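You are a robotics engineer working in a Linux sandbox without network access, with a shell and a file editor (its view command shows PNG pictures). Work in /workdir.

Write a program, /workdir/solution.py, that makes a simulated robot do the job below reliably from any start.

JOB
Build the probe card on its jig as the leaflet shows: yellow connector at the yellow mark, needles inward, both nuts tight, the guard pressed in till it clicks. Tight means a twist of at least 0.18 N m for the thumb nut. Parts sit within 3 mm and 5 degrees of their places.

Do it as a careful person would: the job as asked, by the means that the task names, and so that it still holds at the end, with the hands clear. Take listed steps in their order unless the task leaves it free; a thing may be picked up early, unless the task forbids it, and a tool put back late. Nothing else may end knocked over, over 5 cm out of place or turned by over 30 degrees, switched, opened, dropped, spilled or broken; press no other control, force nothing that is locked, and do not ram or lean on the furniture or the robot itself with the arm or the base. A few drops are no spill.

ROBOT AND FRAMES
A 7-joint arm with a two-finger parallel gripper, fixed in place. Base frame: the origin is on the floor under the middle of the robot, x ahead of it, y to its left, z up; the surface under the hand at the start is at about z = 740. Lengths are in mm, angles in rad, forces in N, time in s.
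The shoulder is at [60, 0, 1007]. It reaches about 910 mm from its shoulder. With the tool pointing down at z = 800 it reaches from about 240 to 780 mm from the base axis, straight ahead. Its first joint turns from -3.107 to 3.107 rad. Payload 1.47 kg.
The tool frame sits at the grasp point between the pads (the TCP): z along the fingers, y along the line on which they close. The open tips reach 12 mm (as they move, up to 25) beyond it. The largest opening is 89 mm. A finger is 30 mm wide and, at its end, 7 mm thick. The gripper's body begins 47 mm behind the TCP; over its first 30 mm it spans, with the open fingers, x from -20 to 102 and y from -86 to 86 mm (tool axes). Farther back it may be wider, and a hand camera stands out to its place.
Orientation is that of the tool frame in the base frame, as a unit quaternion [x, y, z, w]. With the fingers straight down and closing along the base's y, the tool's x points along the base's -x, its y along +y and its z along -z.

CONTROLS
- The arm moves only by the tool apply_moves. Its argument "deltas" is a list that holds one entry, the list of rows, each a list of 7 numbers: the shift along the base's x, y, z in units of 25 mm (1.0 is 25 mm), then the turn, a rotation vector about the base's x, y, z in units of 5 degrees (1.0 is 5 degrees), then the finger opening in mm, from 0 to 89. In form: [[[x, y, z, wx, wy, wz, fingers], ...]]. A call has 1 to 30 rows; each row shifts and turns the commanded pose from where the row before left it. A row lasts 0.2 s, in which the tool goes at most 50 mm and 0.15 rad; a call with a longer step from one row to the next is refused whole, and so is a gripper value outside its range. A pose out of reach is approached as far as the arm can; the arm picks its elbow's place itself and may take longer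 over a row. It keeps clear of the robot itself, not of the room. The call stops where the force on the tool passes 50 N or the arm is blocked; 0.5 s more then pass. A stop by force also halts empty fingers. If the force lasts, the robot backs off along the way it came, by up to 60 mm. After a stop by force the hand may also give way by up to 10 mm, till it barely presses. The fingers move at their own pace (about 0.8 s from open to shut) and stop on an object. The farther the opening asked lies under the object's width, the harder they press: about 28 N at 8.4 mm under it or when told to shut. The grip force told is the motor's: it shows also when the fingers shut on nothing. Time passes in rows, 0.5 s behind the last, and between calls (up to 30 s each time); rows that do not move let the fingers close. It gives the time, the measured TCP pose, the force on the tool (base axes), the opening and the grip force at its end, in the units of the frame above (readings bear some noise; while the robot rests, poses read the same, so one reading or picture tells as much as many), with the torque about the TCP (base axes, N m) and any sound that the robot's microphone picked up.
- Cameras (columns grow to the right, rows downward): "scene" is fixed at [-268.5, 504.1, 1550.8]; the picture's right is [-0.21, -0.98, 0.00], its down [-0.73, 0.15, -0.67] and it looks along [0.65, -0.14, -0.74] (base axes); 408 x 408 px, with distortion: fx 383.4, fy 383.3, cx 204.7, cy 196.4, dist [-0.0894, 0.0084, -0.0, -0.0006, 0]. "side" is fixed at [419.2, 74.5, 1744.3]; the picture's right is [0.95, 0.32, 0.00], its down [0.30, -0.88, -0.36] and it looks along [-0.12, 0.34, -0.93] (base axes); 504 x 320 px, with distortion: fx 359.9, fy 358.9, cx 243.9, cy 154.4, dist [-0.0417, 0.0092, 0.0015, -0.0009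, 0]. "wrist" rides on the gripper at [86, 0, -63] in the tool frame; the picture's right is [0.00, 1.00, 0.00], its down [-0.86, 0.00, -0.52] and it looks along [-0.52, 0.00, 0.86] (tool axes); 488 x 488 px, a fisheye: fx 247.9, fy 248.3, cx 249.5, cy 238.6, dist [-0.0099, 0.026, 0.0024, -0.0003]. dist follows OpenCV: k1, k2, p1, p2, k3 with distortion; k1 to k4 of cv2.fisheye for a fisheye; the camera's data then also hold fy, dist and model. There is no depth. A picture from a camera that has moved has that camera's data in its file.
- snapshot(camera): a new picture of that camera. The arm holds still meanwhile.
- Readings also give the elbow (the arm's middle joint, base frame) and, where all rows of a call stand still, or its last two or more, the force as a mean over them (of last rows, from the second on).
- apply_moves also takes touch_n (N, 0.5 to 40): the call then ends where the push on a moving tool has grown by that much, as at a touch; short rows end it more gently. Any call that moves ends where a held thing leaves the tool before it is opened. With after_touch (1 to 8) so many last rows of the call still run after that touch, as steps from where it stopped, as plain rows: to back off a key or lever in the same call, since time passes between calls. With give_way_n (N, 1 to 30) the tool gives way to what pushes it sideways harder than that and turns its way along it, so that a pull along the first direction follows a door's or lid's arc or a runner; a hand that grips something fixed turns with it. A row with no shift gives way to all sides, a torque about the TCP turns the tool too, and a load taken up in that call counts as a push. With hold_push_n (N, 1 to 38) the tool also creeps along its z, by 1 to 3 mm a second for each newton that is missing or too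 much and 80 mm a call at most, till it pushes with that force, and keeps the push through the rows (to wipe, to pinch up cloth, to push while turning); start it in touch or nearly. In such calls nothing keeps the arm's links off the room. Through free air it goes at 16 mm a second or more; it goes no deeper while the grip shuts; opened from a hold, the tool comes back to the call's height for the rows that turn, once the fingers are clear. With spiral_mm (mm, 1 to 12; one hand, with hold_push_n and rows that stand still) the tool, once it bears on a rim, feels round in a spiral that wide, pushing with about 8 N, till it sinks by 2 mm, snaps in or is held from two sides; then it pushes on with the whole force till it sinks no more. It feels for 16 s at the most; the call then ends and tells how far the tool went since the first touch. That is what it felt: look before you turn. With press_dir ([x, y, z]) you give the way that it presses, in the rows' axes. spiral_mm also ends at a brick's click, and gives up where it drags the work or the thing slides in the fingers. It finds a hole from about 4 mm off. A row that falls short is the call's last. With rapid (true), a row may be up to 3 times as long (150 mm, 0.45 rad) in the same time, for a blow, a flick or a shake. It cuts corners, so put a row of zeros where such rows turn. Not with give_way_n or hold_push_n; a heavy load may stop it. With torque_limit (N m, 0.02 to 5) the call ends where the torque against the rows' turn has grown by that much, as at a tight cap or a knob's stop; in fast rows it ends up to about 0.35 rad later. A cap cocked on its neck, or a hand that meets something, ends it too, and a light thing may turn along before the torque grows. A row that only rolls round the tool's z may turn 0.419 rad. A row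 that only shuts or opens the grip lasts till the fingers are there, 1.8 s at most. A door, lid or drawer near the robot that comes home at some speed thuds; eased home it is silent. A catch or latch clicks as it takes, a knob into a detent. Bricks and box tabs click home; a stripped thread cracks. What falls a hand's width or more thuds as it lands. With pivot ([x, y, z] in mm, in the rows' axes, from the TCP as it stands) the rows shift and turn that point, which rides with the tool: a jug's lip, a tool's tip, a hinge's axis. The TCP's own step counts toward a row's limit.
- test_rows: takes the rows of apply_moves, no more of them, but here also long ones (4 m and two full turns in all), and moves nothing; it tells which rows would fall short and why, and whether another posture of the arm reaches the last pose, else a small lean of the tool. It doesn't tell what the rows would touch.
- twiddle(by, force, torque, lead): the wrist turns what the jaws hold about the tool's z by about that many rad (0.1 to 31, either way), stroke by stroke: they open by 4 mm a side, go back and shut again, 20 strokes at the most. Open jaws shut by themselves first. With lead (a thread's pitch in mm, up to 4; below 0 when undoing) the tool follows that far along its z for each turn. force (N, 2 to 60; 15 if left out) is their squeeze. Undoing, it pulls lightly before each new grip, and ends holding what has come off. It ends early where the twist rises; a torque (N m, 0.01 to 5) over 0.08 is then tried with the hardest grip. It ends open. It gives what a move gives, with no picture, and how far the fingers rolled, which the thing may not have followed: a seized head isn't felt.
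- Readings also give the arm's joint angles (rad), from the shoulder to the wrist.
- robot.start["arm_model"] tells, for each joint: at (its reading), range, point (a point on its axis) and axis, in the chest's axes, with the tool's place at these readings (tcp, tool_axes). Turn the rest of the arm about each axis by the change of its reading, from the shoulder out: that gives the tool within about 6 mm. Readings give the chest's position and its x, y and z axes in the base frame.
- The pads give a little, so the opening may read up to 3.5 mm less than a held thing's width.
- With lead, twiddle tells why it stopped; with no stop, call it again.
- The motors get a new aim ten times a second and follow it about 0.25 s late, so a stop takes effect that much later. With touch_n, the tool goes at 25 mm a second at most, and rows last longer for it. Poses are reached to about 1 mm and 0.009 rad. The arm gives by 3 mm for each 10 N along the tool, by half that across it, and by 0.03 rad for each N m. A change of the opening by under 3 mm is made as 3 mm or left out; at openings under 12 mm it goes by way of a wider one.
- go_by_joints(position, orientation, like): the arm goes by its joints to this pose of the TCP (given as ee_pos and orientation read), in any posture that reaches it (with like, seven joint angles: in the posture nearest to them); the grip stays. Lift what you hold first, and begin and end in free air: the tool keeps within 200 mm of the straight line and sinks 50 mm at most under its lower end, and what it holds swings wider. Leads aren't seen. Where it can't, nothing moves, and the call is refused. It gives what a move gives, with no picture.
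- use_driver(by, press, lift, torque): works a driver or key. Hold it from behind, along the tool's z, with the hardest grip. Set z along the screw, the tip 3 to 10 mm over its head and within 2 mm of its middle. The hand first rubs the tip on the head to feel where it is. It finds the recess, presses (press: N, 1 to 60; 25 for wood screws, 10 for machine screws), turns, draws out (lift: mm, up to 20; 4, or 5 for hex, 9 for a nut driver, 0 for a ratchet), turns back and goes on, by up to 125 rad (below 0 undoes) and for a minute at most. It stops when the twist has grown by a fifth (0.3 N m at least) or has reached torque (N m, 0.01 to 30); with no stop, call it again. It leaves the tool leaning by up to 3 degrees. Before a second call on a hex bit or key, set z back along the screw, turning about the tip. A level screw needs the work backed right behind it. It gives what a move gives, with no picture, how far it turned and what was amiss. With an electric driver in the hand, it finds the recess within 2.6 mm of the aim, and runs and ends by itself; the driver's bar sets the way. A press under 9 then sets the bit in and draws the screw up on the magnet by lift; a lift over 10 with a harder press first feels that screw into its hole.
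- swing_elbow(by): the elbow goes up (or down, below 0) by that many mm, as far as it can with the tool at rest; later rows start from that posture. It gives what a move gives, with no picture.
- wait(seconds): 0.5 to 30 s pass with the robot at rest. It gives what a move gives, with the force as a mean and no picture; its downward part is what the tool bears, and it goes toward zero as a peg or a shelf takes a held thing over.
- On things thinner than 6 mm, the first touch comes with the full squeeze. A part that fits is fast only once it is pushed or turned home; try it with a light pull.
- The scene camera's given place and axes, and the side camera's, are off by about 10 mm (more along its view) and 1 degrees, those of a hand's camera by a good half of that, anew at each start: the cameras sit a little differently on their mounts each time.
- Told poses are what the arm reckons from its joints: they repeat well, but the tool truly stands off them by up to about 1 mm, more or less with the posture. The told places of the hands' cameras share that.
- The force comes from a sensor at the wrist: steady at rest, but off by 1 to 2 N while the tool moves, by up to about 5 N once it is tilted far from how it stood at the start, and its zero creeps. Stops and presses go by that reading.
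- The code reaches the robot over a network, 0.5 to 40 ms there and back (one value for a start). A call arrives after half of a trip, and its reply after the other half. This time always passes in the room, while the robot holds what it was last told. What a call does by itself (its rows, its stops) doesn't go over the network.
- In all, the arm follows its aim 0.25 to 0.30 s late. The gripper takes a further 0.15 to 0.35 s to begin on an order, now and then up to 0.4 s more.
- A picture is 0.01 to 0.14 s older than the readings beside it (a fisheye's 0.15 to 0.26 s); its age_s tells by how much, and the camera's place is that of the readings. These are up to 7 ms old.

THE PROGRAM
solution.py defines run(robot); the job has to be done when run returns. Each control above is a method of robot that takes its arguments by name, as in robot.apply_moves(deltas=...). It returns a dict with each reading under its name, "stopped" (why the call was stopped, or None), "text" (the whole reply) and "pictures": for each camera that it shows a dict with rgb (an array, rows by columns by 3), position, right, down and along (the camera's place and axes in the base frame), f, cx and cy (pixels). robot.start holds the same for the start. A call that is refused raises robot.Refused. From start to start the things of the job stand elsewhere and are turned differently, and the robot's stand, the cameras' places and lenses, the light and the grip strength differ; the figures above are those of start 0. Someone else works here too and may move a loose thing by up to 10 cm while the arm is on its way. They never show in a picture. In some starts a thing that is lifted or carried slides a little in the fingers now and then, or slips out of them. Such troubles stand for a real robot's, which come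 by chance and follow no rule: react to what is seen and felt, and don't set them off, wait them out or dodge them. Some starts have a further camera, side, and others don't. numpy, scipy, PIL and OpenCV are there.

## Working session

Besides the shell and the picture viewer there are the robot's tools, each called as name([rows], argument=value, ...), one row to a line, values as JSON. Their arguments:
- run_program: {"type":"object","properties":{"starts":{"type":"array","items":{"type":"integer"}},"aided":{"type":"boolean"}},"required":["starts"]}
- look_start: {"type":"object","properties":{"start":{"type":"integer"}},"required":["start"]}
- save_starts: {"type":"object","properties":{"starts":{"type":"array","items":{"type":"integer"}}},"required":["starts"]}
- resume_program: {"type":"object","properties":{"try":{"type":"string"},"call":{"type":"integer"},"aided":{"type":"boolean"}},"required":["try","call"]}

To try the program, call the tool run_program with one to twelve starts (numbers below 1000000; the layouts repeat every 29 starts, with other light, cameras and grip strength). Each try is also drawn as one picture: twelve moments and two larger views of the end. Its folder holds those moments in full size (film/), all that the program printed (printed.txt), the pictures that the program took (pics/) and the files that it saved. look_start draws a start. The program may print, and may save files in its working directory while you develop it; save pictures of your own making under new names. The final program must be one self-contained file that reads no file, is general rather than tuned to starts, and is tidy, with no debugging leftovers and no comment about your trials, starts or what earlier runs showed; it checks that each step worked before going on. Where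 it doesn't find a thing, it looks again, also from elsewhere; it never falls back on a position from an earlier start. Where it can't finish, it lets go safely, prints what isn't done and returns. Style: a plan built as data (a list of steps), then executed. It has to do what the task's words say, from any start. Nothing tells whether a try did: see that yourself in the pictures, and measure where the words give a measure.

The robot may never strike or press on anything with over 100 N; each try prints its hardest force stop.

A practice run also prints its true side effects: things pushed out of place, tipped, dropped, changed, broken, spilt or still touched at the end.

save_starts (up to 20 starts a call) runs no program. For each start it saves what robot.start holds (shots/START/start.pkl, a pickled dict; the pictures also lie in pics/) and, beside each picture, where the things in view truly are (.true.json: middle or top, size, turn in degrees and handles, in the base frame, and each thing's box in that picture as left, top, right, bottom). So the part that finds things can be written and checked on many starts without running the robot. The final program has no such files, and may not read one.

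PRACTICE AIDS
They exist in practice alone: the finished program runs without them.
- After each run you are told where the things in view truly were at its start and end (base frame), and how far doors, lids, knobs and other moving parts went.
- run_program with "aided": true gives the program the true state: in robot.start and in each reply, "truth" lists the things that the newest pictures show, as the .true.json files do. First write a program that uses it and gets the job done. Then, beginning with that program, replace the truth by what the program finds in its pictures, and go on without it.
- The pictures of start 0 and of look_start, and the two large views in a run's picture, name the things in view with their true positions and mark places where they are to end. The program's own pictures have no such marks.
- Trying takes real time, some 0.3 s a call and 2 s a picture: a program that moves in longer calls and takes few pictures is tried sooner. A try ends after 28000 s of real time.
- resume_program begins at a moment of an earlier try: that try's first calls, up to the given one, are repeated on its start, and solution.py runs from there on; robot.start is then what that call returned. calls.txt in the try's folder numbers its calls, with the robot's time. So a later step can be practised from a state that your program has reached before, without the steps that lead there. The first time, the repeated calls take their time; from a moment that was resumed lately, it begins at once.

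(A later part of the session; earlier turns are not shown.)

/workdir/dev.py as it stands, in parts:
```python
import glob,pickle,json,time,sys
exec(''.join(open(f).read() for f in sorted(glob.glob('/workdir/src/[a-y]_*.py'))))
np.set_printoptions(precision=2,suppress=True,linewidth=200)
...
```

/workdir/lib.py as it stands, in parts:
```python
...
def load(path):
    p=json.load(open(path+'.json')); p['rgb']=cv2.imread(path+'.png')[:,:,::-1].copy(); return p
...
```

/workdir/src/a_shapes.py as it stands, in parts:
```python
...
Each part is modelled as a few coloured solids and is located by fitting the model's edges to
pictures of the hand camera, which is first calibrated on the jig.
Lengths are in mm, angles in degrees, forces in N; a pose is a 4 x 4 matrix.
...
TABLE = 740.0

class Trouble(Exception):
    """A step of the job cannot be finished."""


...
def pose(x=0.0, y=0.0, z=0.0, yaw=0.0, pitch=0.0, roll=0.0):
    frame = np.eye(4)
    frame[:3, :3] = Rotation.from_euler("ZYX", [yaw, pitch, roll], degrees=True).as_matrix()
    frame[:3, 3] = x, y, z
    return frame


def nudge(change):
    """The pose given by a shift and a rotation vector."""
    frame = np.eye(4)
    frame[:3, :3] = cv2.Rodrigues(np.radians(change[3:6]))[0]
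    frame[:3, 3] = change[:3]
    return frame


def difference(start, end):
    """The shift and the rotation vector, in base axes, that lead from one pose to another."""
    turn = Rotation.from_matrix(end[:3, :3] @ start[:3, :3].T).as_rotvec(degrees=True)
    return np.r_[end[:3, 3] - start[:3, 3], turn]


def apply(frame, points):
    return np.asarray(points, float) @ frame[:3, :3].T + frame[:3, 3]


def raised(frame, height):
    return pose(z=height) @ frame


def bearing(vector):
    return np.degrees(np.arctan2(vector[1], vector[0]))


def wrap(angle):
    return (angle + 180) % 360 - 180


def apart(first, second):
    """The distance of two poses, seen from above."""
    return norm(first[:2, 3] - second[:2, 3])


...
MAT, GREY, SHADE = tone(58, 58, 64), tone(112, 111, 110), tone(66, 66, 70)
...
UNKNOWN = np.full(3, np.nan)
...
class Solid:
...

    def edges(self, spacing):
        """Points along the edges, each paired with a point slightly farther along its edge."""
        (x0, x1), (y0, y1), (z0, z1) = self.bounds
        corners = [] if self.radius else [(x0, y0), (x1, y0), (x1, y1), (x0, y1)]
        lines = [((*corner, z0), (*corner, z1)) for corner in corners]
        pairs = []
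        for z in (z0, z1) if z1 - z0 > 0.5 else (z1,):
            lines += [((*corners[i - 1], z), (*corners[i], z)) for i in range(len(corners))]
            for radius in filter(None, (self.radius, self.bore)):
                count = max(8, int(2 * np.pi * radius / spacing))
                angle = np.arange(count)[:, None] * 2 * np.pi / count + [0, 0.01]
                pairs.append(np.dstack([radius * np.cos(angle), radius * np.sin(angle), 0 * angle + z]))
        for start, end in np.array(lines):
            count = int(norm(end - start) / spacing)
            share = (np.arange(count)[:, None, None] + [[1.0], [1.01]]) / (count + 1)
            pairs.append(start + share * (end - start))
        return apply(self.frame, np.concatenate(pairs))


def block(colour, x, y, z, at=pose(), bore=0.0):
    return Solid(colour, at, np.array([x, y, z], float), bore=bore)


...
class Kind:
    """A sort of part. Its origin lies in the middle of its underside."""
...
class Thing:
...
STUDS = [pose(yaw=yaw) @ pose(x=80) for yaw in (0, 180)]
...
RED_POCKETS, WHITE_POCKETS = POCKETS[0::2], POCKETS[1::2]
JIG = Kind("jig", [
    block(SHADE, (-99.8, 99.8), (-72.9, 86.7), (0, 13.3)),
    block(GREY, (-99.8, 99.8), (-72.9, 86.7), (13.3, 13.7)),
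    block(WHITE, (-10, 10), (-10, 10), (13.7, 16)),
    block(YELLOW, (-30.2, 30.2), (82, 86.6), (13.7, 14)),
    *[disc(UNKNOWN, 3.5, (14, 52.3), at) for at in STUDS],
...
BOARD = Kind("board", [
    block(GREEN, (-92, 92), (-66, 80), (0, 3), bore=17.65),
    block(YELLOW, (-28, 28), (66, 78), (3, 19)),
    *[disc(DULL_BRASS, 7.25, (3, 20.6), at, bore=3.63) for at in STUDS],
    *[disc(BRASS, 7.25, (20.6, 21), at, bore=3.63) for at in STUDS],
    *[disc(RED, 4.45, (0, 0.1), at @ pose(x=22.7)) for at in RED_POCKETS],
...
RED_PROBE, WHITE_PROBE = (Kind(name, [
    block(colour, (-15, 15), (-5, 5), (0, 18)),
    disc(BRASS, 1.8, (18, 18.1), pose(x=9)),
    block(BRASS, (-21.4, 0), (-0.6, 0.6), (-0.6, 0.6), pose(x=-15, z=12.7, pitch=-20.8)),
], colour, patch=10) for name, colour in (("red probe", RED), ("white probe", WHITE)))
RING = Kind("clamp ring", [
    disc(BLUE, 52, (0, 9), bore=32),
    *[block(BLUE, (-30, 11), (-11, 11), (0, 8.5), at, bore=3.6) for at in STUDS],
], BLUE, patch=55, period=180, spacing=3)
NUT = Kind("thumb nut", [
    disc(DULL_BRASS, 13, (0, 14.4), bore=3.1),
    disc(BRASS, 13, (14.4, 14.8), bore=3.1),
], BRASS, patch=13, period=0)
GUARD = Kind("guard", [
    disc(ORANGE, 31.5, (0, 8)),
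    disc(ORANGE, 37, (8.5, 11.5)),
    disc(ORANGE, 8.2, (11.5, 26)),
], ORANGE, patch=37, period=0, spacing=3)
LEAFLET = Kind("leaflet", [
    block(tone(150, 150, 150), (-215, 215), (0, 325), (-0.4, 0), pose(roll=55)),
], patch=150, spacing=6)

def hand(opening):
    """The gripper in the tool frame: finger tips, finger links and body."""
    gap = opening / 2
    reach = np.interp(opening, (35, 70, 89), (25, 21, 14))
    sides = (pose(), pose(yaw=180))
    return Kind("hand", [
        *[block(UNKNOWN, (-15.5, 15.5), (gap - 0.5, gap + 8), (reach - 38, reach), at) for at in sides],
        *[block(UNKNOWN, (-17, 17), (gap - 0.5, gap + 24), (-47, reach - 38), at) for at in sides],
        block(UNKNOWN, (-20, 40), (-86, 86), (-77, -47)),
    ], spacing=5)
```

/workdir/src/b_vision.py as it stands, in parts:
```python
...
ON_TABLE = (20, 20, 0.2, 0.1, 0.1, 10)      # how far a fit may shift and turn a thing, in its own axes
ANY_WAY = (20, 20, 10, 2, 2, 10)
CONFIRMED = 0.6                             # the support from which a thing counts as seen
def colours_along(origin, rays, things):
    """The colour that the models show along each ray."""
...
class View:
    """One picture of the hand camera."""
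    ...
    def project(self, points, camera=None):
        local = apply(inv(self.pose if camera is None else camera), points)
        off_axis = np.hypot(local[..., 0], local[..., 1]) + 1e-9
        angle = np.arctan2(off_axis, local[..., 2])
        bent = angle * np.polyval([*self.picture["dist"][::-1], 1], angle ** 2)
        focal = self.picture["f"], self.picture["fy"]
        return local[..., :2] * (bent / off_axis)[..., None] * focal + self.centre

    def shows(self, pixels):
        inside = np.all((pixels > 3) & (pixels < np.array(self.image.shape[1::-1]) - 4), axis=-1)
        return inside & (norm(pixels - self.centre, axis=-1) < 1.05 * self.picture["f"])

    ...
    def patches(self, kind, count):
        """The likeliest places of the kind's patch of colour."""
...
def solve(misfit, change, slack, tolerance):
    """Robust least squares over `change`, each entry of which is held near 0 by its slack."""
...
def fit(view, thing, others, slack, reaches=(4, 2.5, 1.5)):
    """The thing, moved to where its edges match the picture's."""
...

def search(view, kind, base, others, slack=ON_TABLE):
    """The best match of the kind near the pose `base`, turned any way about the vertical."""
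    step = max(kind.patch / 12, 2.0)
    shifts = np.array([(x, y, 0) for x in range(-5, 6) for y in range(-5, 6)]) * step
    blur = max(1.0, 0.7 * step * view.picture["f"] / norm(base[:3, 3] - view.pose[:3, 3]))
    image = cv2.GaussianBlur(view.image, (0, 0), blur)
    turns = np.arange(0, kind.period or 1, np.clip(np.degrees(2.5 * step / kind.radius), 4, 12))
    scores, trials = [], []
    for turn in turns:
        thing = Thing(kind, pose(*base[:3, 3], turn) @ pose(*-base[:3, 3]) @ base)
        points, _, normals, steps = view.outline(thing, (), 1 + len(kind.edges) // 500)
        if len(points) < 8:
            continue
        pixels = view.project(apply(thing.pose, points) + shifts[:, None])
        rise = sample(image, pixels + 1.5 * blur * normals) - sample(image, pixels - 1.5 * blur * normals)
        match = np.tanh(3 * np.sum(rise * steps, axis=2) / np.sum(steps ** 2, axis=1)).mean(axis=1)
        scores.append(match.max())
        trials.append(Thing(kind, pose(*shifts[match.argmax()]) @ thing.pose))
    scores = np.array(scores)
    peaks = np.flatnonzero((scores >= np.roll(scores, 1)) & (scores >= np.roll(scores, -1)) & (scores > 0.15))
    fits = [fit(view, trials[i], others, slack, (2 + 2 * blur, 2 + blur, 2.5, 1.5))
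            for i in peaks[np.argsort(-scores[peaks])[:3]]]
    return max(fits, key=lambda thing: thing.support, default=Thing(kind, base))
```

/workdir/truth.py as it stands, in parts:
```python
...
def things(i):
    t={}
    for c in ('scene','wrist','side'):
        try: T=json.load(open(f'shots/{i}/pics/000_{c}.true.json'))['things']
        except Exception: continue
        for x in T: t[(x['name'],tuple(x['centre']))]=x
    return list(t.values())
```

View /workdir/tmp/a.png

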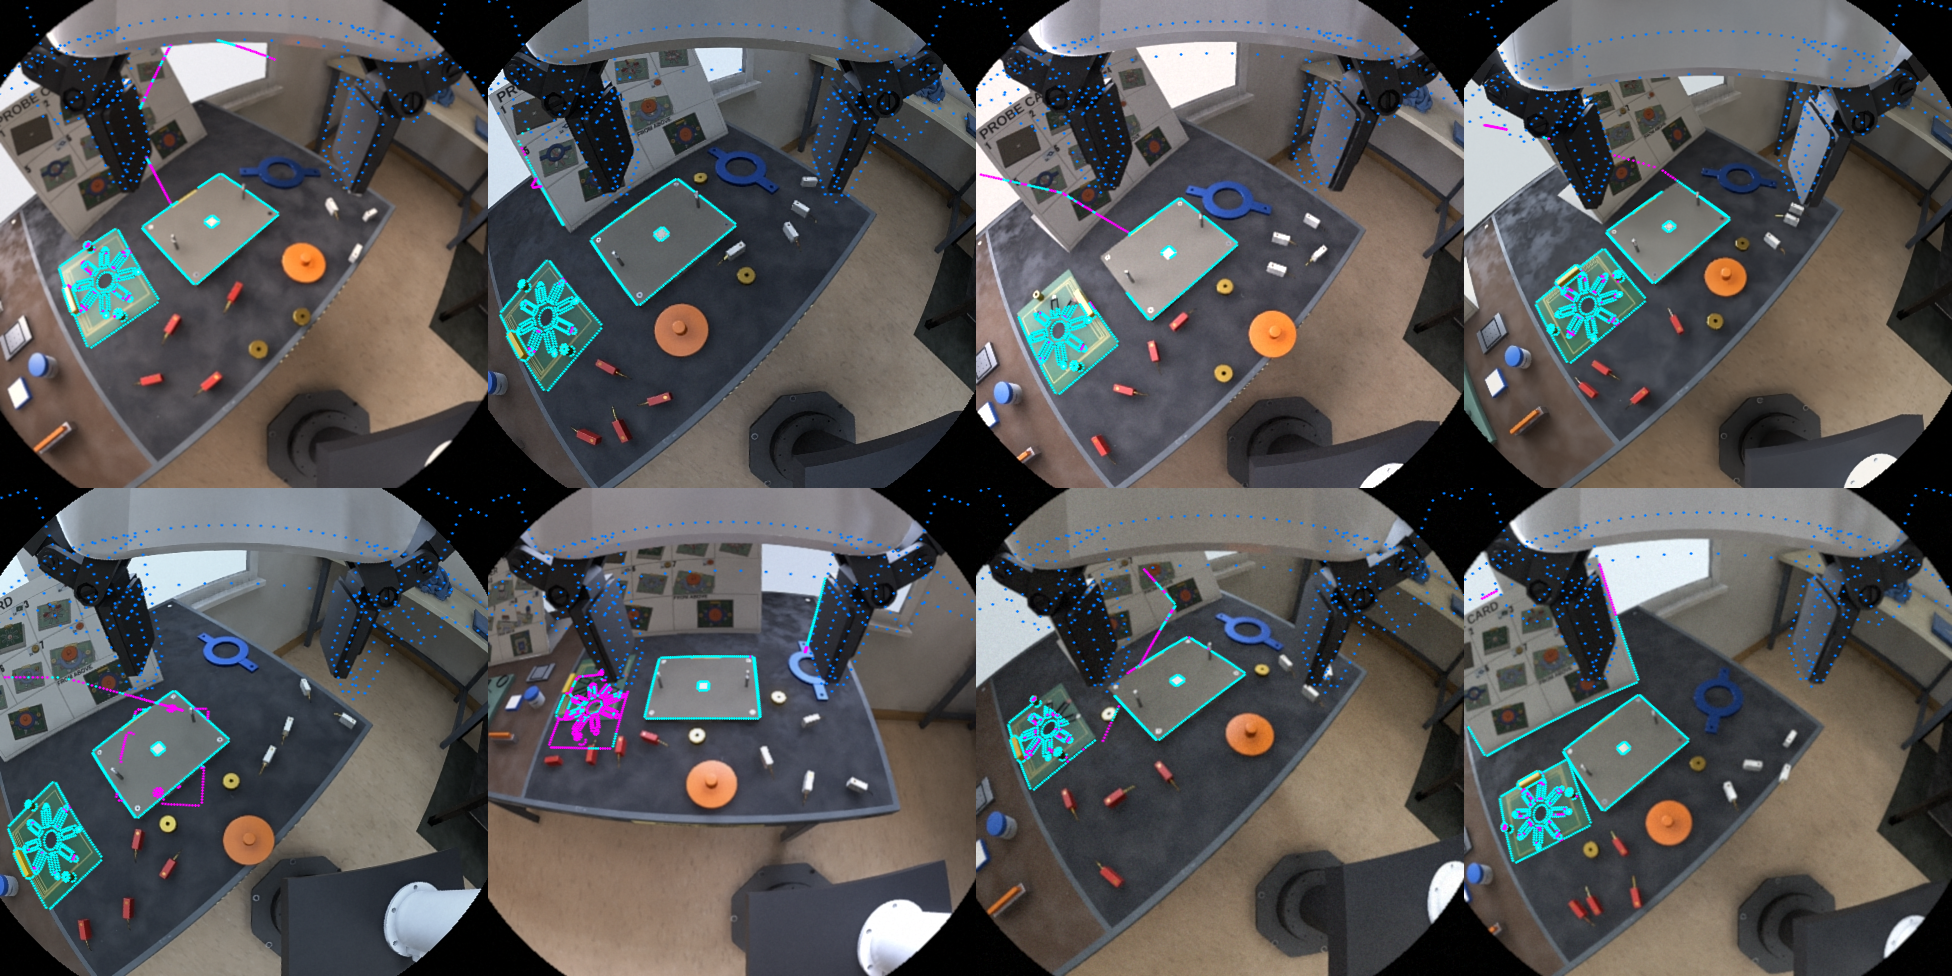

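View /workdir/tmp/b.png

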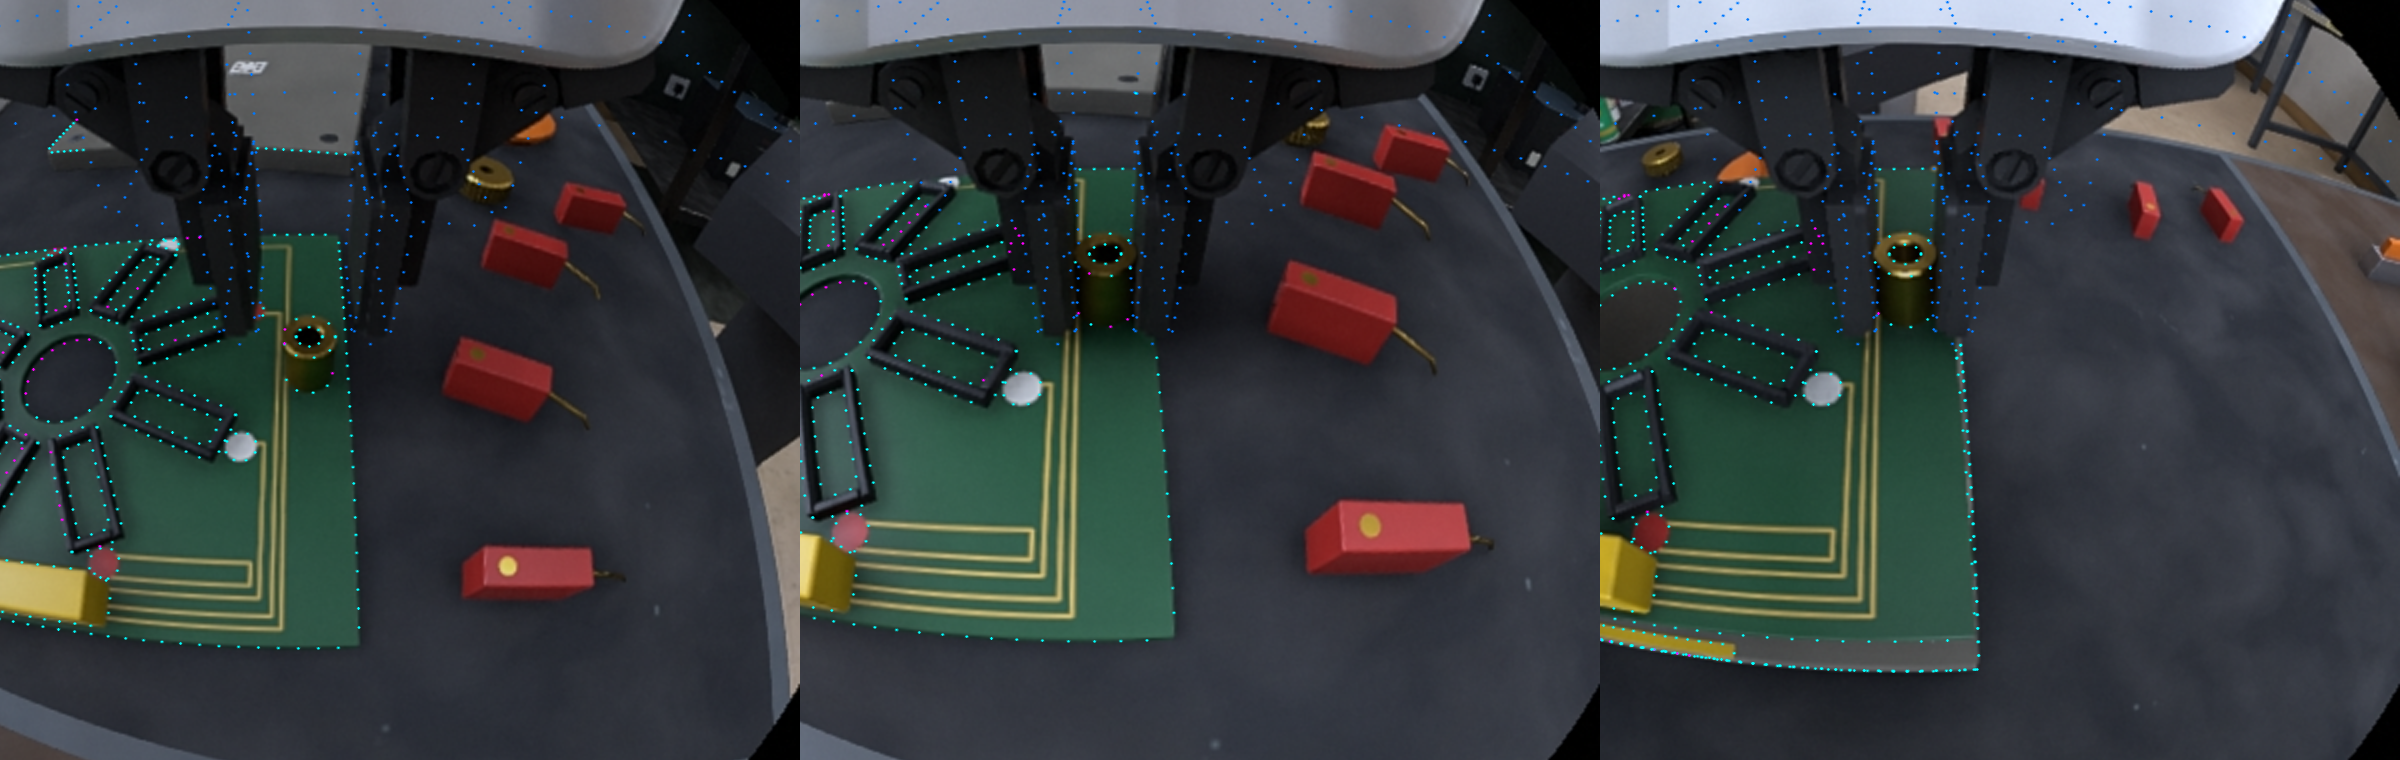

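```bash
cd /workdir; python3 - <<'EOF'
s=open('src/a_shapes.py').read()
old=s[s.index("def hand(opening)"):]
new='''def hand(opening):
    """The gripper in the tool frame: finger tips, fingers, finger links and body."""
    gap = opening / 2
    tip = np.interp(opening, (35, 70, 89), (25, 21, 14))
    finger = (((-15.5, 15.5), (gap, gap + 7.5), (tip - 12, tip)),
              ((-15.5, 15.5), (gap, gap + 16), (tip - 32, tip - 12)),
              ((-19, 19), (gap, gap + 30), (-47, tip - 32)))
    return Kind("hand", [
        *[block(UNKNOWN, *bounds, pose(yaw=yaw)) for bounds in finger for yaw in (0, 180)],
        block(UNKNOWN, (-20, 54), (-86, 86), (-77, -47)),
    ])


CAMERA_HOUSING = block(UNKNOWN, (-45, 110), (-86, 86), (-130, -47))


'''
s=s.replace(old,new)
s=s.replace('''    def edges(self, spacing):''','''    def distance(self, points):
        """How far the points, given in the solid's frame, lie outside its bounds (below 0 inside)."""
        return np.maximum(self.bounds[:, 0] - points, points - self.bounds[:, 1]).max(axis=1)

    def edges(self, spacing):''')
open('src/a_shapes.py','w').write(s)
s=open('src/b_vision.py').read()
s=s.replace('''def search(view, kind, base, others, slack=ON_TABLE):
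    """The best match of the kind near the pose `base`, turned any way about the vertical."""''','''def search(view, kind, base, others, slack=ON_TABLE, turns=None):
    """The best match of the kind near the pose `base`, turned about the vertical in any way."""''')
s=s.replace('''    turns = np.arange(0, kind.period or 1, np.clip(np.degrees(2.5 * step / kind.radius), 4, 12))
''','''    if turns is None:
        turns = np.arange(0, kind.period or 1, np.clip(np.degrees(2.5 * step / kind.radius), 4, 12))
''')
open('src/b_vision.py','w').write(s)
EOF
cat > src/c_arm.py <<'EOF'
# ---------------------------------------------------------------- the arm

SHOULDER = np.array([60.0, 0.0, 1007.0])
FULL_STRETCH = 646.0        # of the arm, from the shoulder to the wrist
FINGER = 25.0               # how far the tips reach beyond the TCP
TRAVEL = TABLE + 95         # the TCP's height on the way


def tool(x, y, z, heading, pitch=0.0):
    """A pose with the fingers down and the camera looking along `heading`."""
    return pose(x, y, z, heading, 180 - pitch)


def azimuth(frame):
    return bearing(frame[:3, 3] - SHOULDER)


def twist(frame):
    """The angle of the last joint that a tool pose needs."""
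    return wrap(azimuth(frame) - bearing(frame[:3, 0]))


def twisted(place, angle):
    """The upright tool pose at `place` with the last joint at `angle`."""
    return tool(*place, bearing(place - SHOULDER) - angle - 180)


def stretch(frame):
    """How far the arm has to reach for a tool pose."""
    wrist = apply(inv(frame), SHOULDER) + (0, 0, 247)
    return np.hypot(wrist[2], norm(wrist[:2]) - 76)


def at_least(frame, height):
    return raised(frame, max(0.0, height - frame[2, 3]))


class Arm:
    """Turns goals for the tool into rows, and keeps the latest readings."""

    def __init__(self, robot):
        self.robot = robot
        self.mount = np.eye(4)      # where the hand camera truly sits, relative to its told place
        self.opening = robot.start["width"]
        self.note(robot.start)

    def note(self, reply, aim=None):
        """Takes in a reply; `aim` is the commanded pose if that is known."""
        self.reply = reply
        self.pose = pose(*reply["ee_pos"])
        self.pose[:3, :3] = Rotation.from_quat(reply["orientation"]).as_matrix()
        self.aim = self.pose if aim is None else aim
        return reply

    def route(self, goal, step):
        """The steps to `goal`, turning the way that keeps the last joint within its range."""
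        start = self.aim
        shift, roll = goal[:3, 3] - start[:3, 3], twist(goal) - twist(start)
        tilt = difference(pose(yaw=wrap(azimuth(goal) - azimuth(start)) - roll) @ start, goal)[3:]
        count = int(np.ceil(max(norm(shift) / step, (abs(roll) + norm(tilt)) / min(6, step / 3), 1)))
        frames = [start]
        for share in np.arange(1, count + 1) / count:
            place = pose(*start[:3, 3] + share * shift)
            turn = pose(yaw=azimuth(place) - azimuth(start) - share * roll) @ nudge(np.r_[0, 0, 0, share * tilt])
            place[:3, :3] = turn[:3, :3] @ start[:3, :3]
            frames.append(place)
        steps = [difference(*pair) for pair in zip(frames, frames[1:])]
        return steps if max(norm(step[3:]) for step in steps) < 8 else self.route(goal, step * 0.75)

    def move(self, *goals, step=30.0, opening=None, rest=0, **options):
        """Goes through the goals. Returns why the move stopped early, or None."""
        self.opening = self.opening if opening is None else opening
        steps = []
        for goal in goals:
            steps += self.route(goal, step)
            self.aim = goal
        rows = [[*change[:3] / 25, *change[3:] / 5, self.opening] for change in steps + [np.zeros(6)] * rest]
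        for first in range(0, len(rows), 30):
            deltas = [np.array(rows[first:first + 30], float).tolist()]
            self.note(self.robot.apply_moves(deltas=deltas, **options), self.aim)
            if self.reply["stopped"]:
                self.aim = self.pose
                return self.reply["stopped"]
        gap = difference(self.aim, self.pose)
        if options or norm(gap[:3]) > 3:
            self.aim = self.pose
        else:
            self.aim = pose(*0.4 * gap[:3]) @ self.aim @ nudge(np.r_[0, 0, 0, 0.3 * gap[3:] @ self.aim[:3, :3]])
        return None

    def travel(self, goal, height=TRAVEL, **options):
        """Rises to `height`, crosses over and comes to rest at the goal."""
        corners = [frame for frame in (self.aim, goal) if frame[2, 3] < height - 2]
        stopped = self.move(*[at_least(frame, height) for frame in corners], goal, rest=3, **options)
        if stopped:
            raise Setback(f"the arm was stopped on its way ({stopped})")

    def unfold(self, goal):
        """Goes by the joints to a goal in free air, with the elbow on top."""
        joints = np.radians([azimuth(goal), 0, 0, 105, 0, 70, twist(goal)])
        orientation = Rotation.from_matrix(goal[:3, :3]).as_quat()
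        self.note(self.robot.go_by_joints(position=goal[:3, 3].tolist(), orientation=orientation.tolist(),
                                          like=joints.tolist()))

    def grip(self, opening):
        """Moves the fingers and returns the width at which they stop."""
        self.move(opening=opening, rest=2)
        return self.reply["width"]

    def look(self):
        picture = self.robot.snapshot(camera="wrist")["pictures"]["wrist"]
        return View(picture, self.mount, [Thing(hand(self.reply["width"]), self.pose)])


EOF
python3 - <<'EOF'
import re
s=open('/workdir/src/a_shapes.py').read()
s=s.replace('''class Trouble(Exception):
    """A step of the job cannot be finished."""
''','''class Setback(Exception):
    """An attempt at a step has gone wrong."""
''')
open('/workdir/src/a_shapes.py','w').write(s)
s=open('/workdir/src/c_arm.py').read()
s=s.replace('''        corners = [frame for frame in (self.aim, goal) if frame[2, 3] < height - 2]
        stopped = self.move(*[at_least(frame, height) for frame in corners], goal, rest=3, **options)
''','''        corners = [at_least(frame, height) for frame in (self.aim, goal) if frame[2, 3] < height - 2]
        stopped = self.move(*corners, goal, rest=3, **options)
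''')
open('/workdir/src/c_arm.py','w').write(s)
EOF
cat > src/d_job.py <<'EOF'
# ---------------------------------------------------------------- the plan

@dataclass(eq=False)
class Hold:
    """The ways to hold a kind of part."""
    grips: list         # pairs of a cost and a tool pose in the part's frame
    width: float        # what the fingers read when they hold it
    opening: float
    slack: tuple        # how far it may sit off its expected place in the fingers


def grips(spots, lowest, pitches):
    """Grips at the spots (cost, x, y, heading) that keep the tips above `lowest`."""
    return [(cost + abs(pitch) / 10,
             tool(x, y, lowest + 15 * abs(np.sin(np.radians(pitch))), heading, pitch) @ pose(z=-FINGER))
            for cost, x, y, heading in spots for pitch in pitches]


ALL_ROUND = [(0, 0, 0, heading) for heading in range(0, 360, 15)]
PROBE_HOLD = Hold(grips([(0, 0, 0, 0), (0, 0, 0, 180)], 7.5, (0, -6, 6, -12, 12)), 10, 22, (1.5, .3, .2, .3, .7, .3))
HOLDS = {
    BOARD: Hold(grips([(abs(skew) / 15, x, 0, side + skew) for x in (-80, 80) for side in (90, -90)
                       for skew in range(-45, 46, 15)], 5, (0, -6, -12, -18, -24, 6, 12)),
                14.5, 24, (2, 2, 1, 1, 1, 2)),
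    RED_PROBE: PROBE_HOLD,
    WHITE_PROBE: PROBE_HOLD,
    RING: Hold(grips([(0, *apply(pose(yaw=half + angle), (40.8, 0, 0))[:2], half + angle + side)
                      for half in (0, 180) for angle in range(45, 136, 15) for side in (90, -90)],
                     1.5, (0, -6, -12, -18, -24, 6, 12)), 22, 36, (2, 2, 1, 1, 1, 2)),
    NUT: Hold(grips(ALL_ROUND, 4.5, (0,)), 26, 38, (1.5, 1.5, .2, .3, .3, .01)),
    GUARD: Hold(grips(ALL_ROUND, 14, (0,)), 16.4, 30, (1.5, 1.5, .2, .3, .3, .01)),
}


@dataclass(eq=False)
class Step:
    title: str
    kind: Kind
    base: Kind          # the part in whose frame the seat is given
    seat: np.ndarray
    entry: float        # the height over the seat at which the part meets its guides
    push: float         # the most that is needed to slide it down them
    finish: str = "let_go"


PLAN = [
    Step("board onto the studs", BOARD, JIG, pose(z=14), entry=38.3, push=10),
    *[Step(f"red probe {n}", RED_PROBE, BOARD, at, entry=5, push=4) for n, at in enumerate(RED_POCKETS, 1)],
    *[Step(f"white probe {n}", WHITE_PROBE, BOARD, at, entry=5, push=4) for n, at in enumerate(WHITE_POCKETS, 1)],
    Step("clamp ring onto the studs", RING, BOARD, pose(z=21), entry=17.3, push=8),
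    *[Step(f"thumb nut {n}", NUT, BOARD, at @ pose(z=30), entry=8.3, push=6, finish="tighten")
      for n, at in enumerate(STUDS, 1)],
    Step("guard into the ring", GUARD, RING, pose(z=0.5), entry=8.5, push=5, finish="press"),
]


# ---------------------------------------------------------------- doing it

IN_PLACE = (0.7, 0.7, 0.3, 0.15, 0.15, 0.3)      # slack of a thing whose place is known


class Job:
    def __init__(self, robot):
        self.robot, self.arm = robot, Arm(robot)
        self.fixed = []         # the jig, the leaflet and the parts fitted so far
        self.loose = []
        self.held = None        # the part in the fingers, posed in the tool frame

    def placed(self, kind):
        return next(thing for thing in self.fixed if thing.kind is kind)

    def besides(self, thing=None):
        return [other for other in self.fixed + self.loose if other is not thing]

    def over_jig(self, x, y, height, angle):
        return twisted(apply(self.placed(JIG).pose, (x, y, height)), angle)

    # ------------------------------------------------------------ finding things

    def find_jig(self):
        """Looks from where the arm stands, then from places round it, till the jig shows."""
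        view = View(self.robot.start["pictures"]["wrist"], self.arm.mount, [Thing(hand(89), self.arm.pose)])
        first = azimuth(self.arm.pose)
        for swing in (0, -35, 35, -70, 70, -15, 15, None):
            for place in view.patches(JIG, 14):
                jig = search(view, JIG, pose(*place[:2], TABLE), (), ANY_WAY)
                if jig.support > 0.8:
                    self.fixed.append(Thing(JIG, pose(*jig.pose[:2, 3], TABLE, bearing(jig.pose[:, 0]))))
                    return
            if swing is not None:
                self.arm.unfold(twisted(SHOULDER + apply(pose(yaw=first + swing), (480, 0, 0)), 100))
                self.arm.move(opening=20, rest=4)
                view = self.arm.look()
        raise Setback("the jig was not found")

    def calibrate(self):
        """Finds the hand camera's true mount and the jig's exact place from views all round the jig."""
        jig, views, sightings = self.placed(JIG), [], []
        rough, marks = jig.pose, JIG.edges[::20, 0]
        self.arm.unfold(self.over_jig(0, -60, 220, 135))
        for x, y, height, angle in ((0, -60, 220, 135), (30, -10, 110, 135), (25, -10, 150, 45),
                                    (-25, -25, 110, -45), (-30, -10, 150, -135)):
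            self.arm.travel(self.over_jig(x, y, height, angle), opening=20)
            views.append(self.arm.look())
            seen = search(views[-1], JIG, jig.pose, (), ANY_WAY, turns=(-3, 0, 3))
            if seen.support < CONFIRMED:
                continue
            shown = views[-1].shows(views[-1].project(apply(seen.pose, marks)))
            sightings.append((views[-1], marks[shown], views[-1].project(apply(seen.pose, marks[shown]))))

            def misfit(change):
                return np.concatenate([
                    view.project(apply(rough @ nudge(change[6:]), points), view.told @ nudge(change)) - pixels
                    for view, points, pixels in sightings]).ravel() / 2

            change = solve(misfit, np.zeros(12), (8, 8, 8, 0.7, 0.7, 0.7, 30, 30, 0.01, 0.03, 0.03, 5), 50)
            self.arm.mount, jig.pose = nudge(change), rough @ nudge(change[6:])
        if len(sightings) < 4:
            raise Setback("the hand camera could not be calibrated on the jig")
        for view in views:
            view.pose = view.told @ self.arm.mount
        return views

    def find_leaflet(self, views):
        jig = self.placed(JIG)
        found = [search(view, LEAFLET, jig.pose @ pose(x, 190), [jig], (50, 30, 0.2, 1, 0.1, 10), range(-24, 25, 4))
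                 for view in views for x in (-150, -50, 50)]
        leaflet = max(found, key=lambda thing: thing.support)
        if leaflet.support > 0.5:
            self.fixed.append(leaflet)

    def survey(self, angle=20):
        """Looks over the mat from three places and lists the loose parts."""
        views = []
        for x in (210, 0, -210):
            self.arm.travel(self.over_jig(x, -70, 180, angle), opening=20)
            views.append(self.arm.look())
        return views

    def take_stock(self, views):
        candidates = []
        for kind in HOLDS:
            missing = sum(step.kind is kind for step in PLAN) - sum(thing.kind is kind for thing in self.fixed)
            for view in views if missing else ():
                for place in view.patches(kind, missing + 3):
                    ray = place[None] - view.pose[:3, 3]
                    known = any(thing.support > 0.8 and apart(thing.pose, pose(*place)) < 12 + kind.patch / 2
                                for thing in candidates)
                    if not known and np.all(colours_along(view.pose[:3, 3], ray, self.fixed) == MAT):
                        candidates.append(search(view, kind, pose(*place[:2], TABLE), self.fixed))
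        self.loose = []
        for thing in sorted(candidates, key=lambda thing: -thing.support):
            if thing.support > 0.5 and all(apart(thing.pose, other.pose) > 0.8 * (thing.kind.patch + other.kind.patch)
                                           for other in self.loose):
                self.loose.append(thing)

    # ------------------------------------------------------------ picking up

    def strain(self, frame, opening, points):
        """The cost of a tool pose: near the arm's limits, or with the hand near other things."""
        reach = max(stretch(frame), stretch(at_least(frame, TRAVEL)))
        if reach > FULL_STRETCH or abs(twist(frame)) > 172:
            return np.inf
        local = apply(inv(frame), points[norm(points - frame[:3, 3], axis=1) < 220])
        room = [solid.distance(apply(inv(solid.frame), local)).min(initial=99)
                for solid in (*hand(opening).solids[:-1], CAMERA_HOUSING)]
        crowding = max(0, 3 - min(room[:-1])) + max(0, 20 - room[-1]) / 5
        return max(0, reach - FULL_STRETCH + 8) / 4 + (abs(twist(frame)) / 150) ** 8 + crowding

    def choose_grip(self, thing, seat):
        """The cheapest way to take the thing to the seat: cost, grip and the turn of the seat."""
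        kind, hold = thing.kind, HOLDS[thing.kind]
        points = np.concatenate([other.points for other in self.besides(thing)])
        turns = range(0, 360, int(kind.period or 30))
        options = []
        for cost, grip in hold.grips:
            cost += self.strain(thing.pose @ grip, hold.opening, points)
            if cost < np.inf:
                options += [(cost + self.strain(seat @ pose(yaw=turn) @ grip, hold.opening, points), grip, turn)
                            for turn in turns]
        return min(options, key=lambda option: option[0], default=(np.inf, None, None))

    def seat_of(self, step):
        return self.placed(step.base).pose @ step.seat

    def pick(self, step):
        """Takes a loose part for the step after a close look at it. Returns the turn of its seat."""
        arm, hold = self.arm, HOLDS[step.kind]
        plans = [(*self.choose_grip(thing, self.seat_of(step)), thing)
                 for thing in self.loose if thing.kind is step.kind]
        if not plans:
            raise Setback(f"no {step.kind.name} is in sight")
        cost, grip, turn, thing = min(plans, key=lambda plan: plan[0] - 10 * plan[3].support)
        for _ in range(3):
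            if cost == np.inf:
                raise Setback(f"the {step.kind.name} cannot be reached")
            arm.travel(at_least(thing.pose @ grip, TRAVEL - 10), opening=hold.opening)
            seen = search(arm.look(), step.kind, thing.pose, self.besides(thing))
            if seen.support < CONFIRMED:
                raise Setback(f"the {step.kind.name} is not where it was seen")
            if step.kind.period != 360:
                seen.pose = min((seen.pose @ pose(yaw=turn) for turn in range(0, 360, int(step.kind.period or 1))),
                                key=lambda frame: norm(difference(frame, thing.pose)[3:]))
            change = difference(thing.pose, seen.pose)
            thing.pose = seen.pose
            if norm(change[:3]) < 8 and norm(change[3:]) < 12:
                break
            cost, grip, turn = self.choose_grip(thing, self.seat_of(step))
        goal = thing.pose @ grip
        arm.move(raised(goal, step.kind.height + 4))
        if arm.move(goal, step=5, touch_n=5):
            raise Setback(f"the fingers met something over the {step.kind.name}")
        self.loose.remove(thing)
        width = arm.grip(0)
        self.held = Thing(step.kind, inv(arm.pose) @ thing.pose)
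        if abs(width - hold.width) > 3.5:
            raise Setback(f"the fingers closed to {width:.0f} mm on the {step.kind.name}")
        return turn

    # ------------------------------------------------------------ putting in

    def carry(self, goal):
        """Takes the held part to the goal; a large one is turned in the open, before the jig."""
        arm = self.arm
        height = arm.pose[2, 3] + TABLE + 68 - (arm.pose @ self.held.pose)[2, 3]
        if self.held.kind.radius > 60 and abs(twist(goal) - twist(arm.aim)) > 20:
            x = np.clip(apply(inv(self.placed(JIG).pose), arm.pose[:3, 3])[0], -80, 80)
            for angle in (twist(arm.aim), twist(goal)):
                arm.travel(self.over_jig(x, -110, height - TABLE, angle), height, step=18)
        arm.travel(goal, height, step=18)

    def sight(self, step, resting=False):
        """Measures, in one picture, the part in the fingers and what it is to sit on."""
        arm, base = self.arm, self.placed(step.base)
        view = arm.look()
        part = Thing(step.kind, arm.pose @ self.held.pose)
        seen = fit(view, base, [part, *self.besides(base)], IN_PLACE)
        seat = (seen if seen.support > 0.5 else base).pose @ step.seat
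        if resting:
            part.pose = raised(part.pose, seat[2, 3] + step.entry - part.pose[2, 3])
        part = fit(view, part, self.besides(), HOLDS[step.kind].slack, (7, 4, 2.5, 1.5))
        if part.support < 0.4:
            raise Setback(f"the {step.kind.name} does not show in the fingers")
        self.held.pose = inv(arm.pose) @ part.pose
        return seat

    def insert(self, step, turn):
        """Lines the held part up over its seat and lowers it in."""
        arm = self.arm

        def home(seat):
            return seat @ pose(yaw=turn) @ inv(self.held.pose)

        self.carry(raised(home(self.seat_of(step)), step.entry + 5))
        resting = False
        for _ in range(8):
            goal = home(self.sight(step, resting))
            error = difference(arm.pose, goal)
            if not resting and (norm(error[:2]) > 2.5 or norm(error[3:]) > 1.5):
                arm.move(raised(goal, step.entry + 5), step=6, rest=3)
                continue
            arm.move(raised(goal, step.entry + 2.5), step=6)
            arm.move(raised(goal, -2), step=2, touch_n=step.push)
            arm.move(rest=2)
            height = arm.pose[2, 3] - goal[2, 3]
            if height < 2 or step.finish != "let_go":
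                return goal
            resting = abs(height - step.entry) < 2
        raise Setback(f"the {step.kind.name} does not go into its place")

    def let_go(self, step, goal):
        self.arm.grip(HOLDS[step.kind].opening)

    def tighten(self, step, goal):
        raise SystemExit

    def press(self, step, goal):
        raise SystemExit

    def check(self, step, turn):
        """Backs off and makes sure that the part sits in its place."""
        self.held = None
        self.arm.travel(at_least(self.arm.aim, TRAVEL + (40 if step.kind.radius > 60 else 0)))
        part = Thing(step.kind, self.seat_of(step) @ pose(yaw=turn))
        seen = fit(self.arm.look(), part, self.besides(), IN_PLACE)
        error = difference(part.pose, seen.pose)
        if seen.support < 0.5 or norm(error[:3]) > 2.5:
            raise Setback(f"the {step.kind.name} is not seen in its place")
        self.fixed.append(seen)

    def do(self, step):
        turn = self.pick(step)
        goal = self.insert(step, turn)
        getattr(self, step.finish)(step, goal)
        self.check(step, turn)

    def prepare(self):
        self.find_jig()
        views = self.calibrate()
        self.find_leaflet(views[:1] + views[-1:])
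        self.take_stock(self.survey() + views)


def run(robot):
    job = Job(robot)
    job.prepare()
    for step in PLAN:
        job.do(step)
EOF
cat > src/z_debug.py <<'EOF'


# ======== development hooks
import pickle, time, functools
np.set_printoptions(precision=2, suppress=True, linewidth=200)
def show(T): return np.r_[T[:3,3],Rotation.from_matrix(T[:3,:3]).as_euler('ZYX',degrees=True)]
KINDS={k.name:k for k in (JIG,LEAFLET,*HOLDS)}
LOG=[]; QUIET=[0]; NPIC=[0]; NCALL=[0]
class Spy:
    def __init__(s,r): s.r=r; s.start=r.start; s.Refused=getattr(r,'Refused',Exception); s.truth=r.start.get('truth')
    def __getattr__(s,n):
        def call(**kw):
            out=getattr(s.r,n)(**kw); NCALL[0]+=1
            if n=='snapshot': s.truth=out.get('truth'); NPIC[0]+=1; return out
            o={k:v for k,v in kw.items() if k!='deltas'}
            extra={k:v for k,v in out.items() if k not in('stopped','text','time','ee_pos','orientation','force','ft_torque','width','finger_force','joint angles','elbow','chest position','chest axes','truth','pictures','mean force',"joints allow a turn about the tool's z of") and not k.startswith('stopped in')}
            print(f"  #{NCALL[0]} {n[:5]}{len(kw['deltas'][0]) if 'deltas' in kw else ''} {o or ''} p{out['ee_pos']} w{out['width']} F{out['force']} q3,7 {out['joint angles'][2]},{out['joint angles'][6]}",(out['stopped'] or '')[:90],extra or '')
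            return out
        return call
def _wrap(name):
    f=globals()[name]
    def g(view,a,*r,**k):
        QUIET[0]+=1
        try: out=f(view,a,*r,**k)
        finally: QUIET[0]-=1
        if not QUIET[0]:
            before=a.pose if name=='fit' else r[0]
            print(f'    {name} pic{view.n} {out.kind.name} sup {out.support:.2f} at {show(out.pose)} d {show(inv(before)@out.pose)}')
            others=r[0] if name=='fit' else r[1]
            LOG.append(dict(n=view.n,how=name,kind=out.kind.name,before=before,after=out.pose,support=out.support,cam=view.pose,tool=view.cover[0].pose,width=view.width,others=[(o.kind.name,o.pose) for o in others]))
        return out
    globals()[name]=g
_wrap('fit'); _wrap('search')
_init=View.__init__
PICS={}
def _vinit(s,picture,mount,cover=()):
    _init(s,picture,mount,cover); s.n=NCALL[0]; s.width=2*cover[0].kind.solids[0].bounds[1,0] if cover else 0; PICS[s.n]={k:v for k,v in picture.items() if k!='rgb'}; PICS[s.n]['jpg']=cv2.imencode('.png',picture['rgb'])[1]
View.__init__=_vinit
def _quiet(name,after):
    f=getattr(Job,name)
    def g(s,*a,**k):
        QUIET[0]+=1; t=time.time()
        try: out=f(s,*a,**k)
        finally: QUIET[0]-=1
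        print(f'  {name} {time.time()-t:.1f}s',after(s,out)); return out
    setattr(Job,name,g)
_quiet('find_jig',lambda s,o:show(s.fixed[0].pose))
_quiet('find_leaflet',lambda s,o:(s.fixed[-1].kind.name,round(s.fixed[-1].support,2),show(inv(s.fixed[0].pose)@s.fixed[-1].pose)))
_quiet('take_stock',lambda s,o:''.join(f'\n      {t.kind.name} {t.support:.2f} {show(t.pose)[:4]}' for t in s.loose))
_quiet('choose_grip',lambda s,o:(round(o[0],2),o[1] is not None and show(o[1]),o[2]))
_cal=Job.calibrate
def _c(s):
    o=_cal(s); print('  mount',show(s.arm.mount),'jig',show(s.fixed[0].pose)); return o
Job.calibrate=_c
STATES={}
_do=Job.do
def _d(s,step):
    print(f'== {step.title} after call {NCALL[0]} t={s.arm.reply["time"]}')
    STATES[NCALL[0]]=dict(step=PLAN.index(step),mount=s.arm.mount,aim=s.arm.aim,opening=s.arm.opening,fixed=[(t.kind.name,t.pose,t.support) for t in s.fixed],loose=[(t.kind.name,t.pose,t.support) for t in s.loose])
    return _do(s,step)
Job.do=_d
_run=run
RESUME=None
def run(robot):
    t=time.time()
    if RESUME:
        st=pickle.loads(RESUME); NCALL[0]=st['call']
        def prep(s):
            s.arm.mount=st['mount']; s.arm.aim=st['aim']; s.arm.opening=st['opening']
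            s.fixed=[Thing(KINDS[n],p,u) for n,p,u in st['fixed']]; s.loose=[Thing(KINDS[n],p,u) for n,p,u in st['loose']]
        Job.prepare=prep; Job.first=st['step']
        _dd=Job.do
        Job.do=lambda s,step: None if PLAN.index(step)<st['step'] else _dd(s,step)
    try: _run(Spy(robot))
    except SystemExit: print('exit')
    finally:
        pickle.dump(dict(log=LOG,pics=PICS,states=STATES),open('dbg.pkl','wb')); print(f'END calls {NCALL[0]} pics {NPIC[0]} real {time.time()-t:.0f}s')
EOF
cat > build.py <<'EOF'
# build.py [clean | RUN CALL] [extra.py]
import glob,sys,pickle
a=sys.argv[1:]; extra=[x for x in a if x.endswith('.py')]; a=[x for x in a if x not in extra]
s=''.join(open(f).read() for f in sorted(glob.glob('/workdir/src/[a-y]_*.py')))
if a!=['clean']:
    s+=''.join('\n'+open(x).read() for x in extra)+open('/workdir/src/z_debug.py').read()
    if a:
        d=pickle.load(open(glob.glob(f'/workdir/runs/{a[0]}*/dbg.pkl')[0],'rb'))['states']; st=dict(d[int(a[1])],call=int(a[1]))
        s=s.replace('RESUME=None','RESUME='+repr(pickle.dumps(st)))
open('/workdir/solution.py','w').write(s)
EOF
python3 build.py; python3 -c "import solution"
```

```text
(no output)
```

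run_program(starts=[0], aided=true)

```text
start 0: the program crashed; ended at 80 s after 26 calls; force stops 0; side effects: probe board is still touched; picture: runs/009_start0/film.png
truly, at the start (base frame, mm): probe board middle [244.0, 630.0, 751.0], turned 54.0 degrees; red probe middle [186.0, 457.0, 749.0], turned 35.0 degrees; white probe middle [416.0, 307.0, 749.0], turned -152.0 degrees; red probe middle [191.0, 393.0, 749.0], turned 49.0 degrees; white probe middle [430.0, 145.0, 749.0], turned 131.0 degrees; red probe middle [154.0, 513.0, 749.0], turned 33.0 degrees; white probe middle [419.0, 240.0, 749.0], turned 8.0 degrees; red probe middle [110.0, 547.0, 749.0], turned 48.0 degrees; white probe middle [502.0, 185.0, 749.0], turned -11.0 degrees; clamp ring middle [603.0, 313.0, 744.0], turned -169.0 degrees; thumb nut middle [239.0, 436.0, 747.0], turned 79.0 degrees; thumb nut middle [326.0, 275.0, 747.0], turned 169.0 degrees; needle guard middle [290.0, 359.0, 753.0], turned 116.0 degrees
truly, at the end (base frame, mm): probe board middle [390.0, 438.0, 809.0], turned -24.0 degrees; red probe middle [186.0, 457.0, 749.0], turned 35.0 degrees; white probe middle [416.0, 307.0, 749.0], turned -152.0 degrees; red probe middle [191.0, 393.0, 749.0], turned 49.0 degrees; white probe middle [430.0, 145.0, 749.0], turned 131.0 degrees; red probe middle [154.0, 513.0, 749.0], turned 33.0 degrees; white probe middle [419.0, 240.0, 749.0], turned 8.0 degrees; red probe middle [110.0, 547.0, 749.0], turned 48.0 degrees; white probe middle [502.0, 185.0, 749.0], turned -11.0 degrees; clamp ring middle [603.0, 313.0, 744.0], turned -169.0 degrees; thumb nut middle [239.0, 436.0, 747.0], turned 79.0 degrees; thumb nut middle [326.0, 275.0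, 747.0], turned 169.0 degrees; needle guard middle [290.0, 359.0, 753.0], turned 116.0 degrees; probe card leaflet middle [588.0, 676.0, 873.0], turned -39.0 degrees
9  32.16]
      white probe 0.78 [297.85 563.9  740.    24.97]
      thumb nut 0.61 [173.   663.99 740.     0.  ]
      white probe 0.60 [125.26 744.47 740.   131.23]
      thumb nut 0.56 [190.58 573.04 740.    12.9 ]
      white probe 0.51 [217.67 564.2  740.   -36.57]
      red probe 0.51 [228.82 550.42 740.   -34.53]
== board onto the studs after call 17 t=38.6
  choose_grip 0.3s (np.float64(1.8), array([ 80.  ,  -7.73,  33.41,  90.  , -18.  , 180.  ]), 0)
  #18 apply23  p[271.3, 644.4, 860.1] w24.0 F[0.1, 0.2, 0.0] q3,7 0.541,-0.714  {'out of reach, approached as far as the arm can': 'row 14 (row 14: the arm is stretched; short by 10.0 mm and 0.087 rad)'}
    search pic19 board sup 0.94 at [247.25 624.93 740.12  53.96   0.13  -0.01] d [-0.86  0.3   0.23  0.14  0.1  -0.  ]
  #20 apply9  p[286.9, 665.6, 825.0] w24.0 F[0.1, 0.4, -0.1] q3,7 0.611,-1.065  {'out of reach, approached as far as the arm can': 'row 6 (row 6: the arm is stretched; short by 10.0 mm and 0.07 rad)'}
  #21 apply16 {'touch_n': 5} p[301.3, 684.9, 774.5] w24.0 F[0.7, -0.1, -0.2] q3,7 0.635,-1.312  
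  #22 apply2  p[302.2, 684.8, 774.5] w15.1 F[0.0, 0.3, -0.2] q3,7 0.635,-1.314  
  #23 apply21  p[266.9, 438.1, 842.7] w15.1 F[0.1, 0.0, -1.6] q3,7 0.719,-1.084  
  #24 apply16  p[267.1, 438.6, 842.8] w15.1 F[0.0, 0.0, -1.9] q3,7 0.538,0.11  
  #25 apply15  p[451.9, 395.3, 832.4] w14.0 F[1.1, 0.1, 1.0] q3,7 0.257,0.346  
    fit pic26 jig sup 0.00 at [400.86 459.39 740.   -45.06  -0.    -0.  ] d [0. 0. 0. 0. 0. 0.]
    fit pic26 board sup 0.04 at [405.08 458.06 790.03 -48.05  -5.61  -1.24] d [-0.28  0.69 -1.15 -1.64 -0.89 -0.48]
END calls 26 pics 10 real 105s
Traceback (most recent call last):
  File "solution.py", line 905, in run
    try: _run(Spy(robot))
         ~~~~^^^^^^^^^^^^
  File "solution.py", line 831, in run
    job.do(step)
    ~~~~~~^^^^^^
  File "solution.py", line 891, in _d
    return _do(s,step)
  File "solution.py", line 816, in do
    goal = self.insert(step, turn)
  File "solution.py", line 780, in insert
    goal = home(self.sight(step, resting))
                ~~~~~~~~~~^^^^^^^^^^^^^^^
  File "solution.py", line 766, in sight
    raise Setback(f"the {step.kind.name} does not show in the fingers")
<run_path>.Setback: the board does not show in the fingers
```

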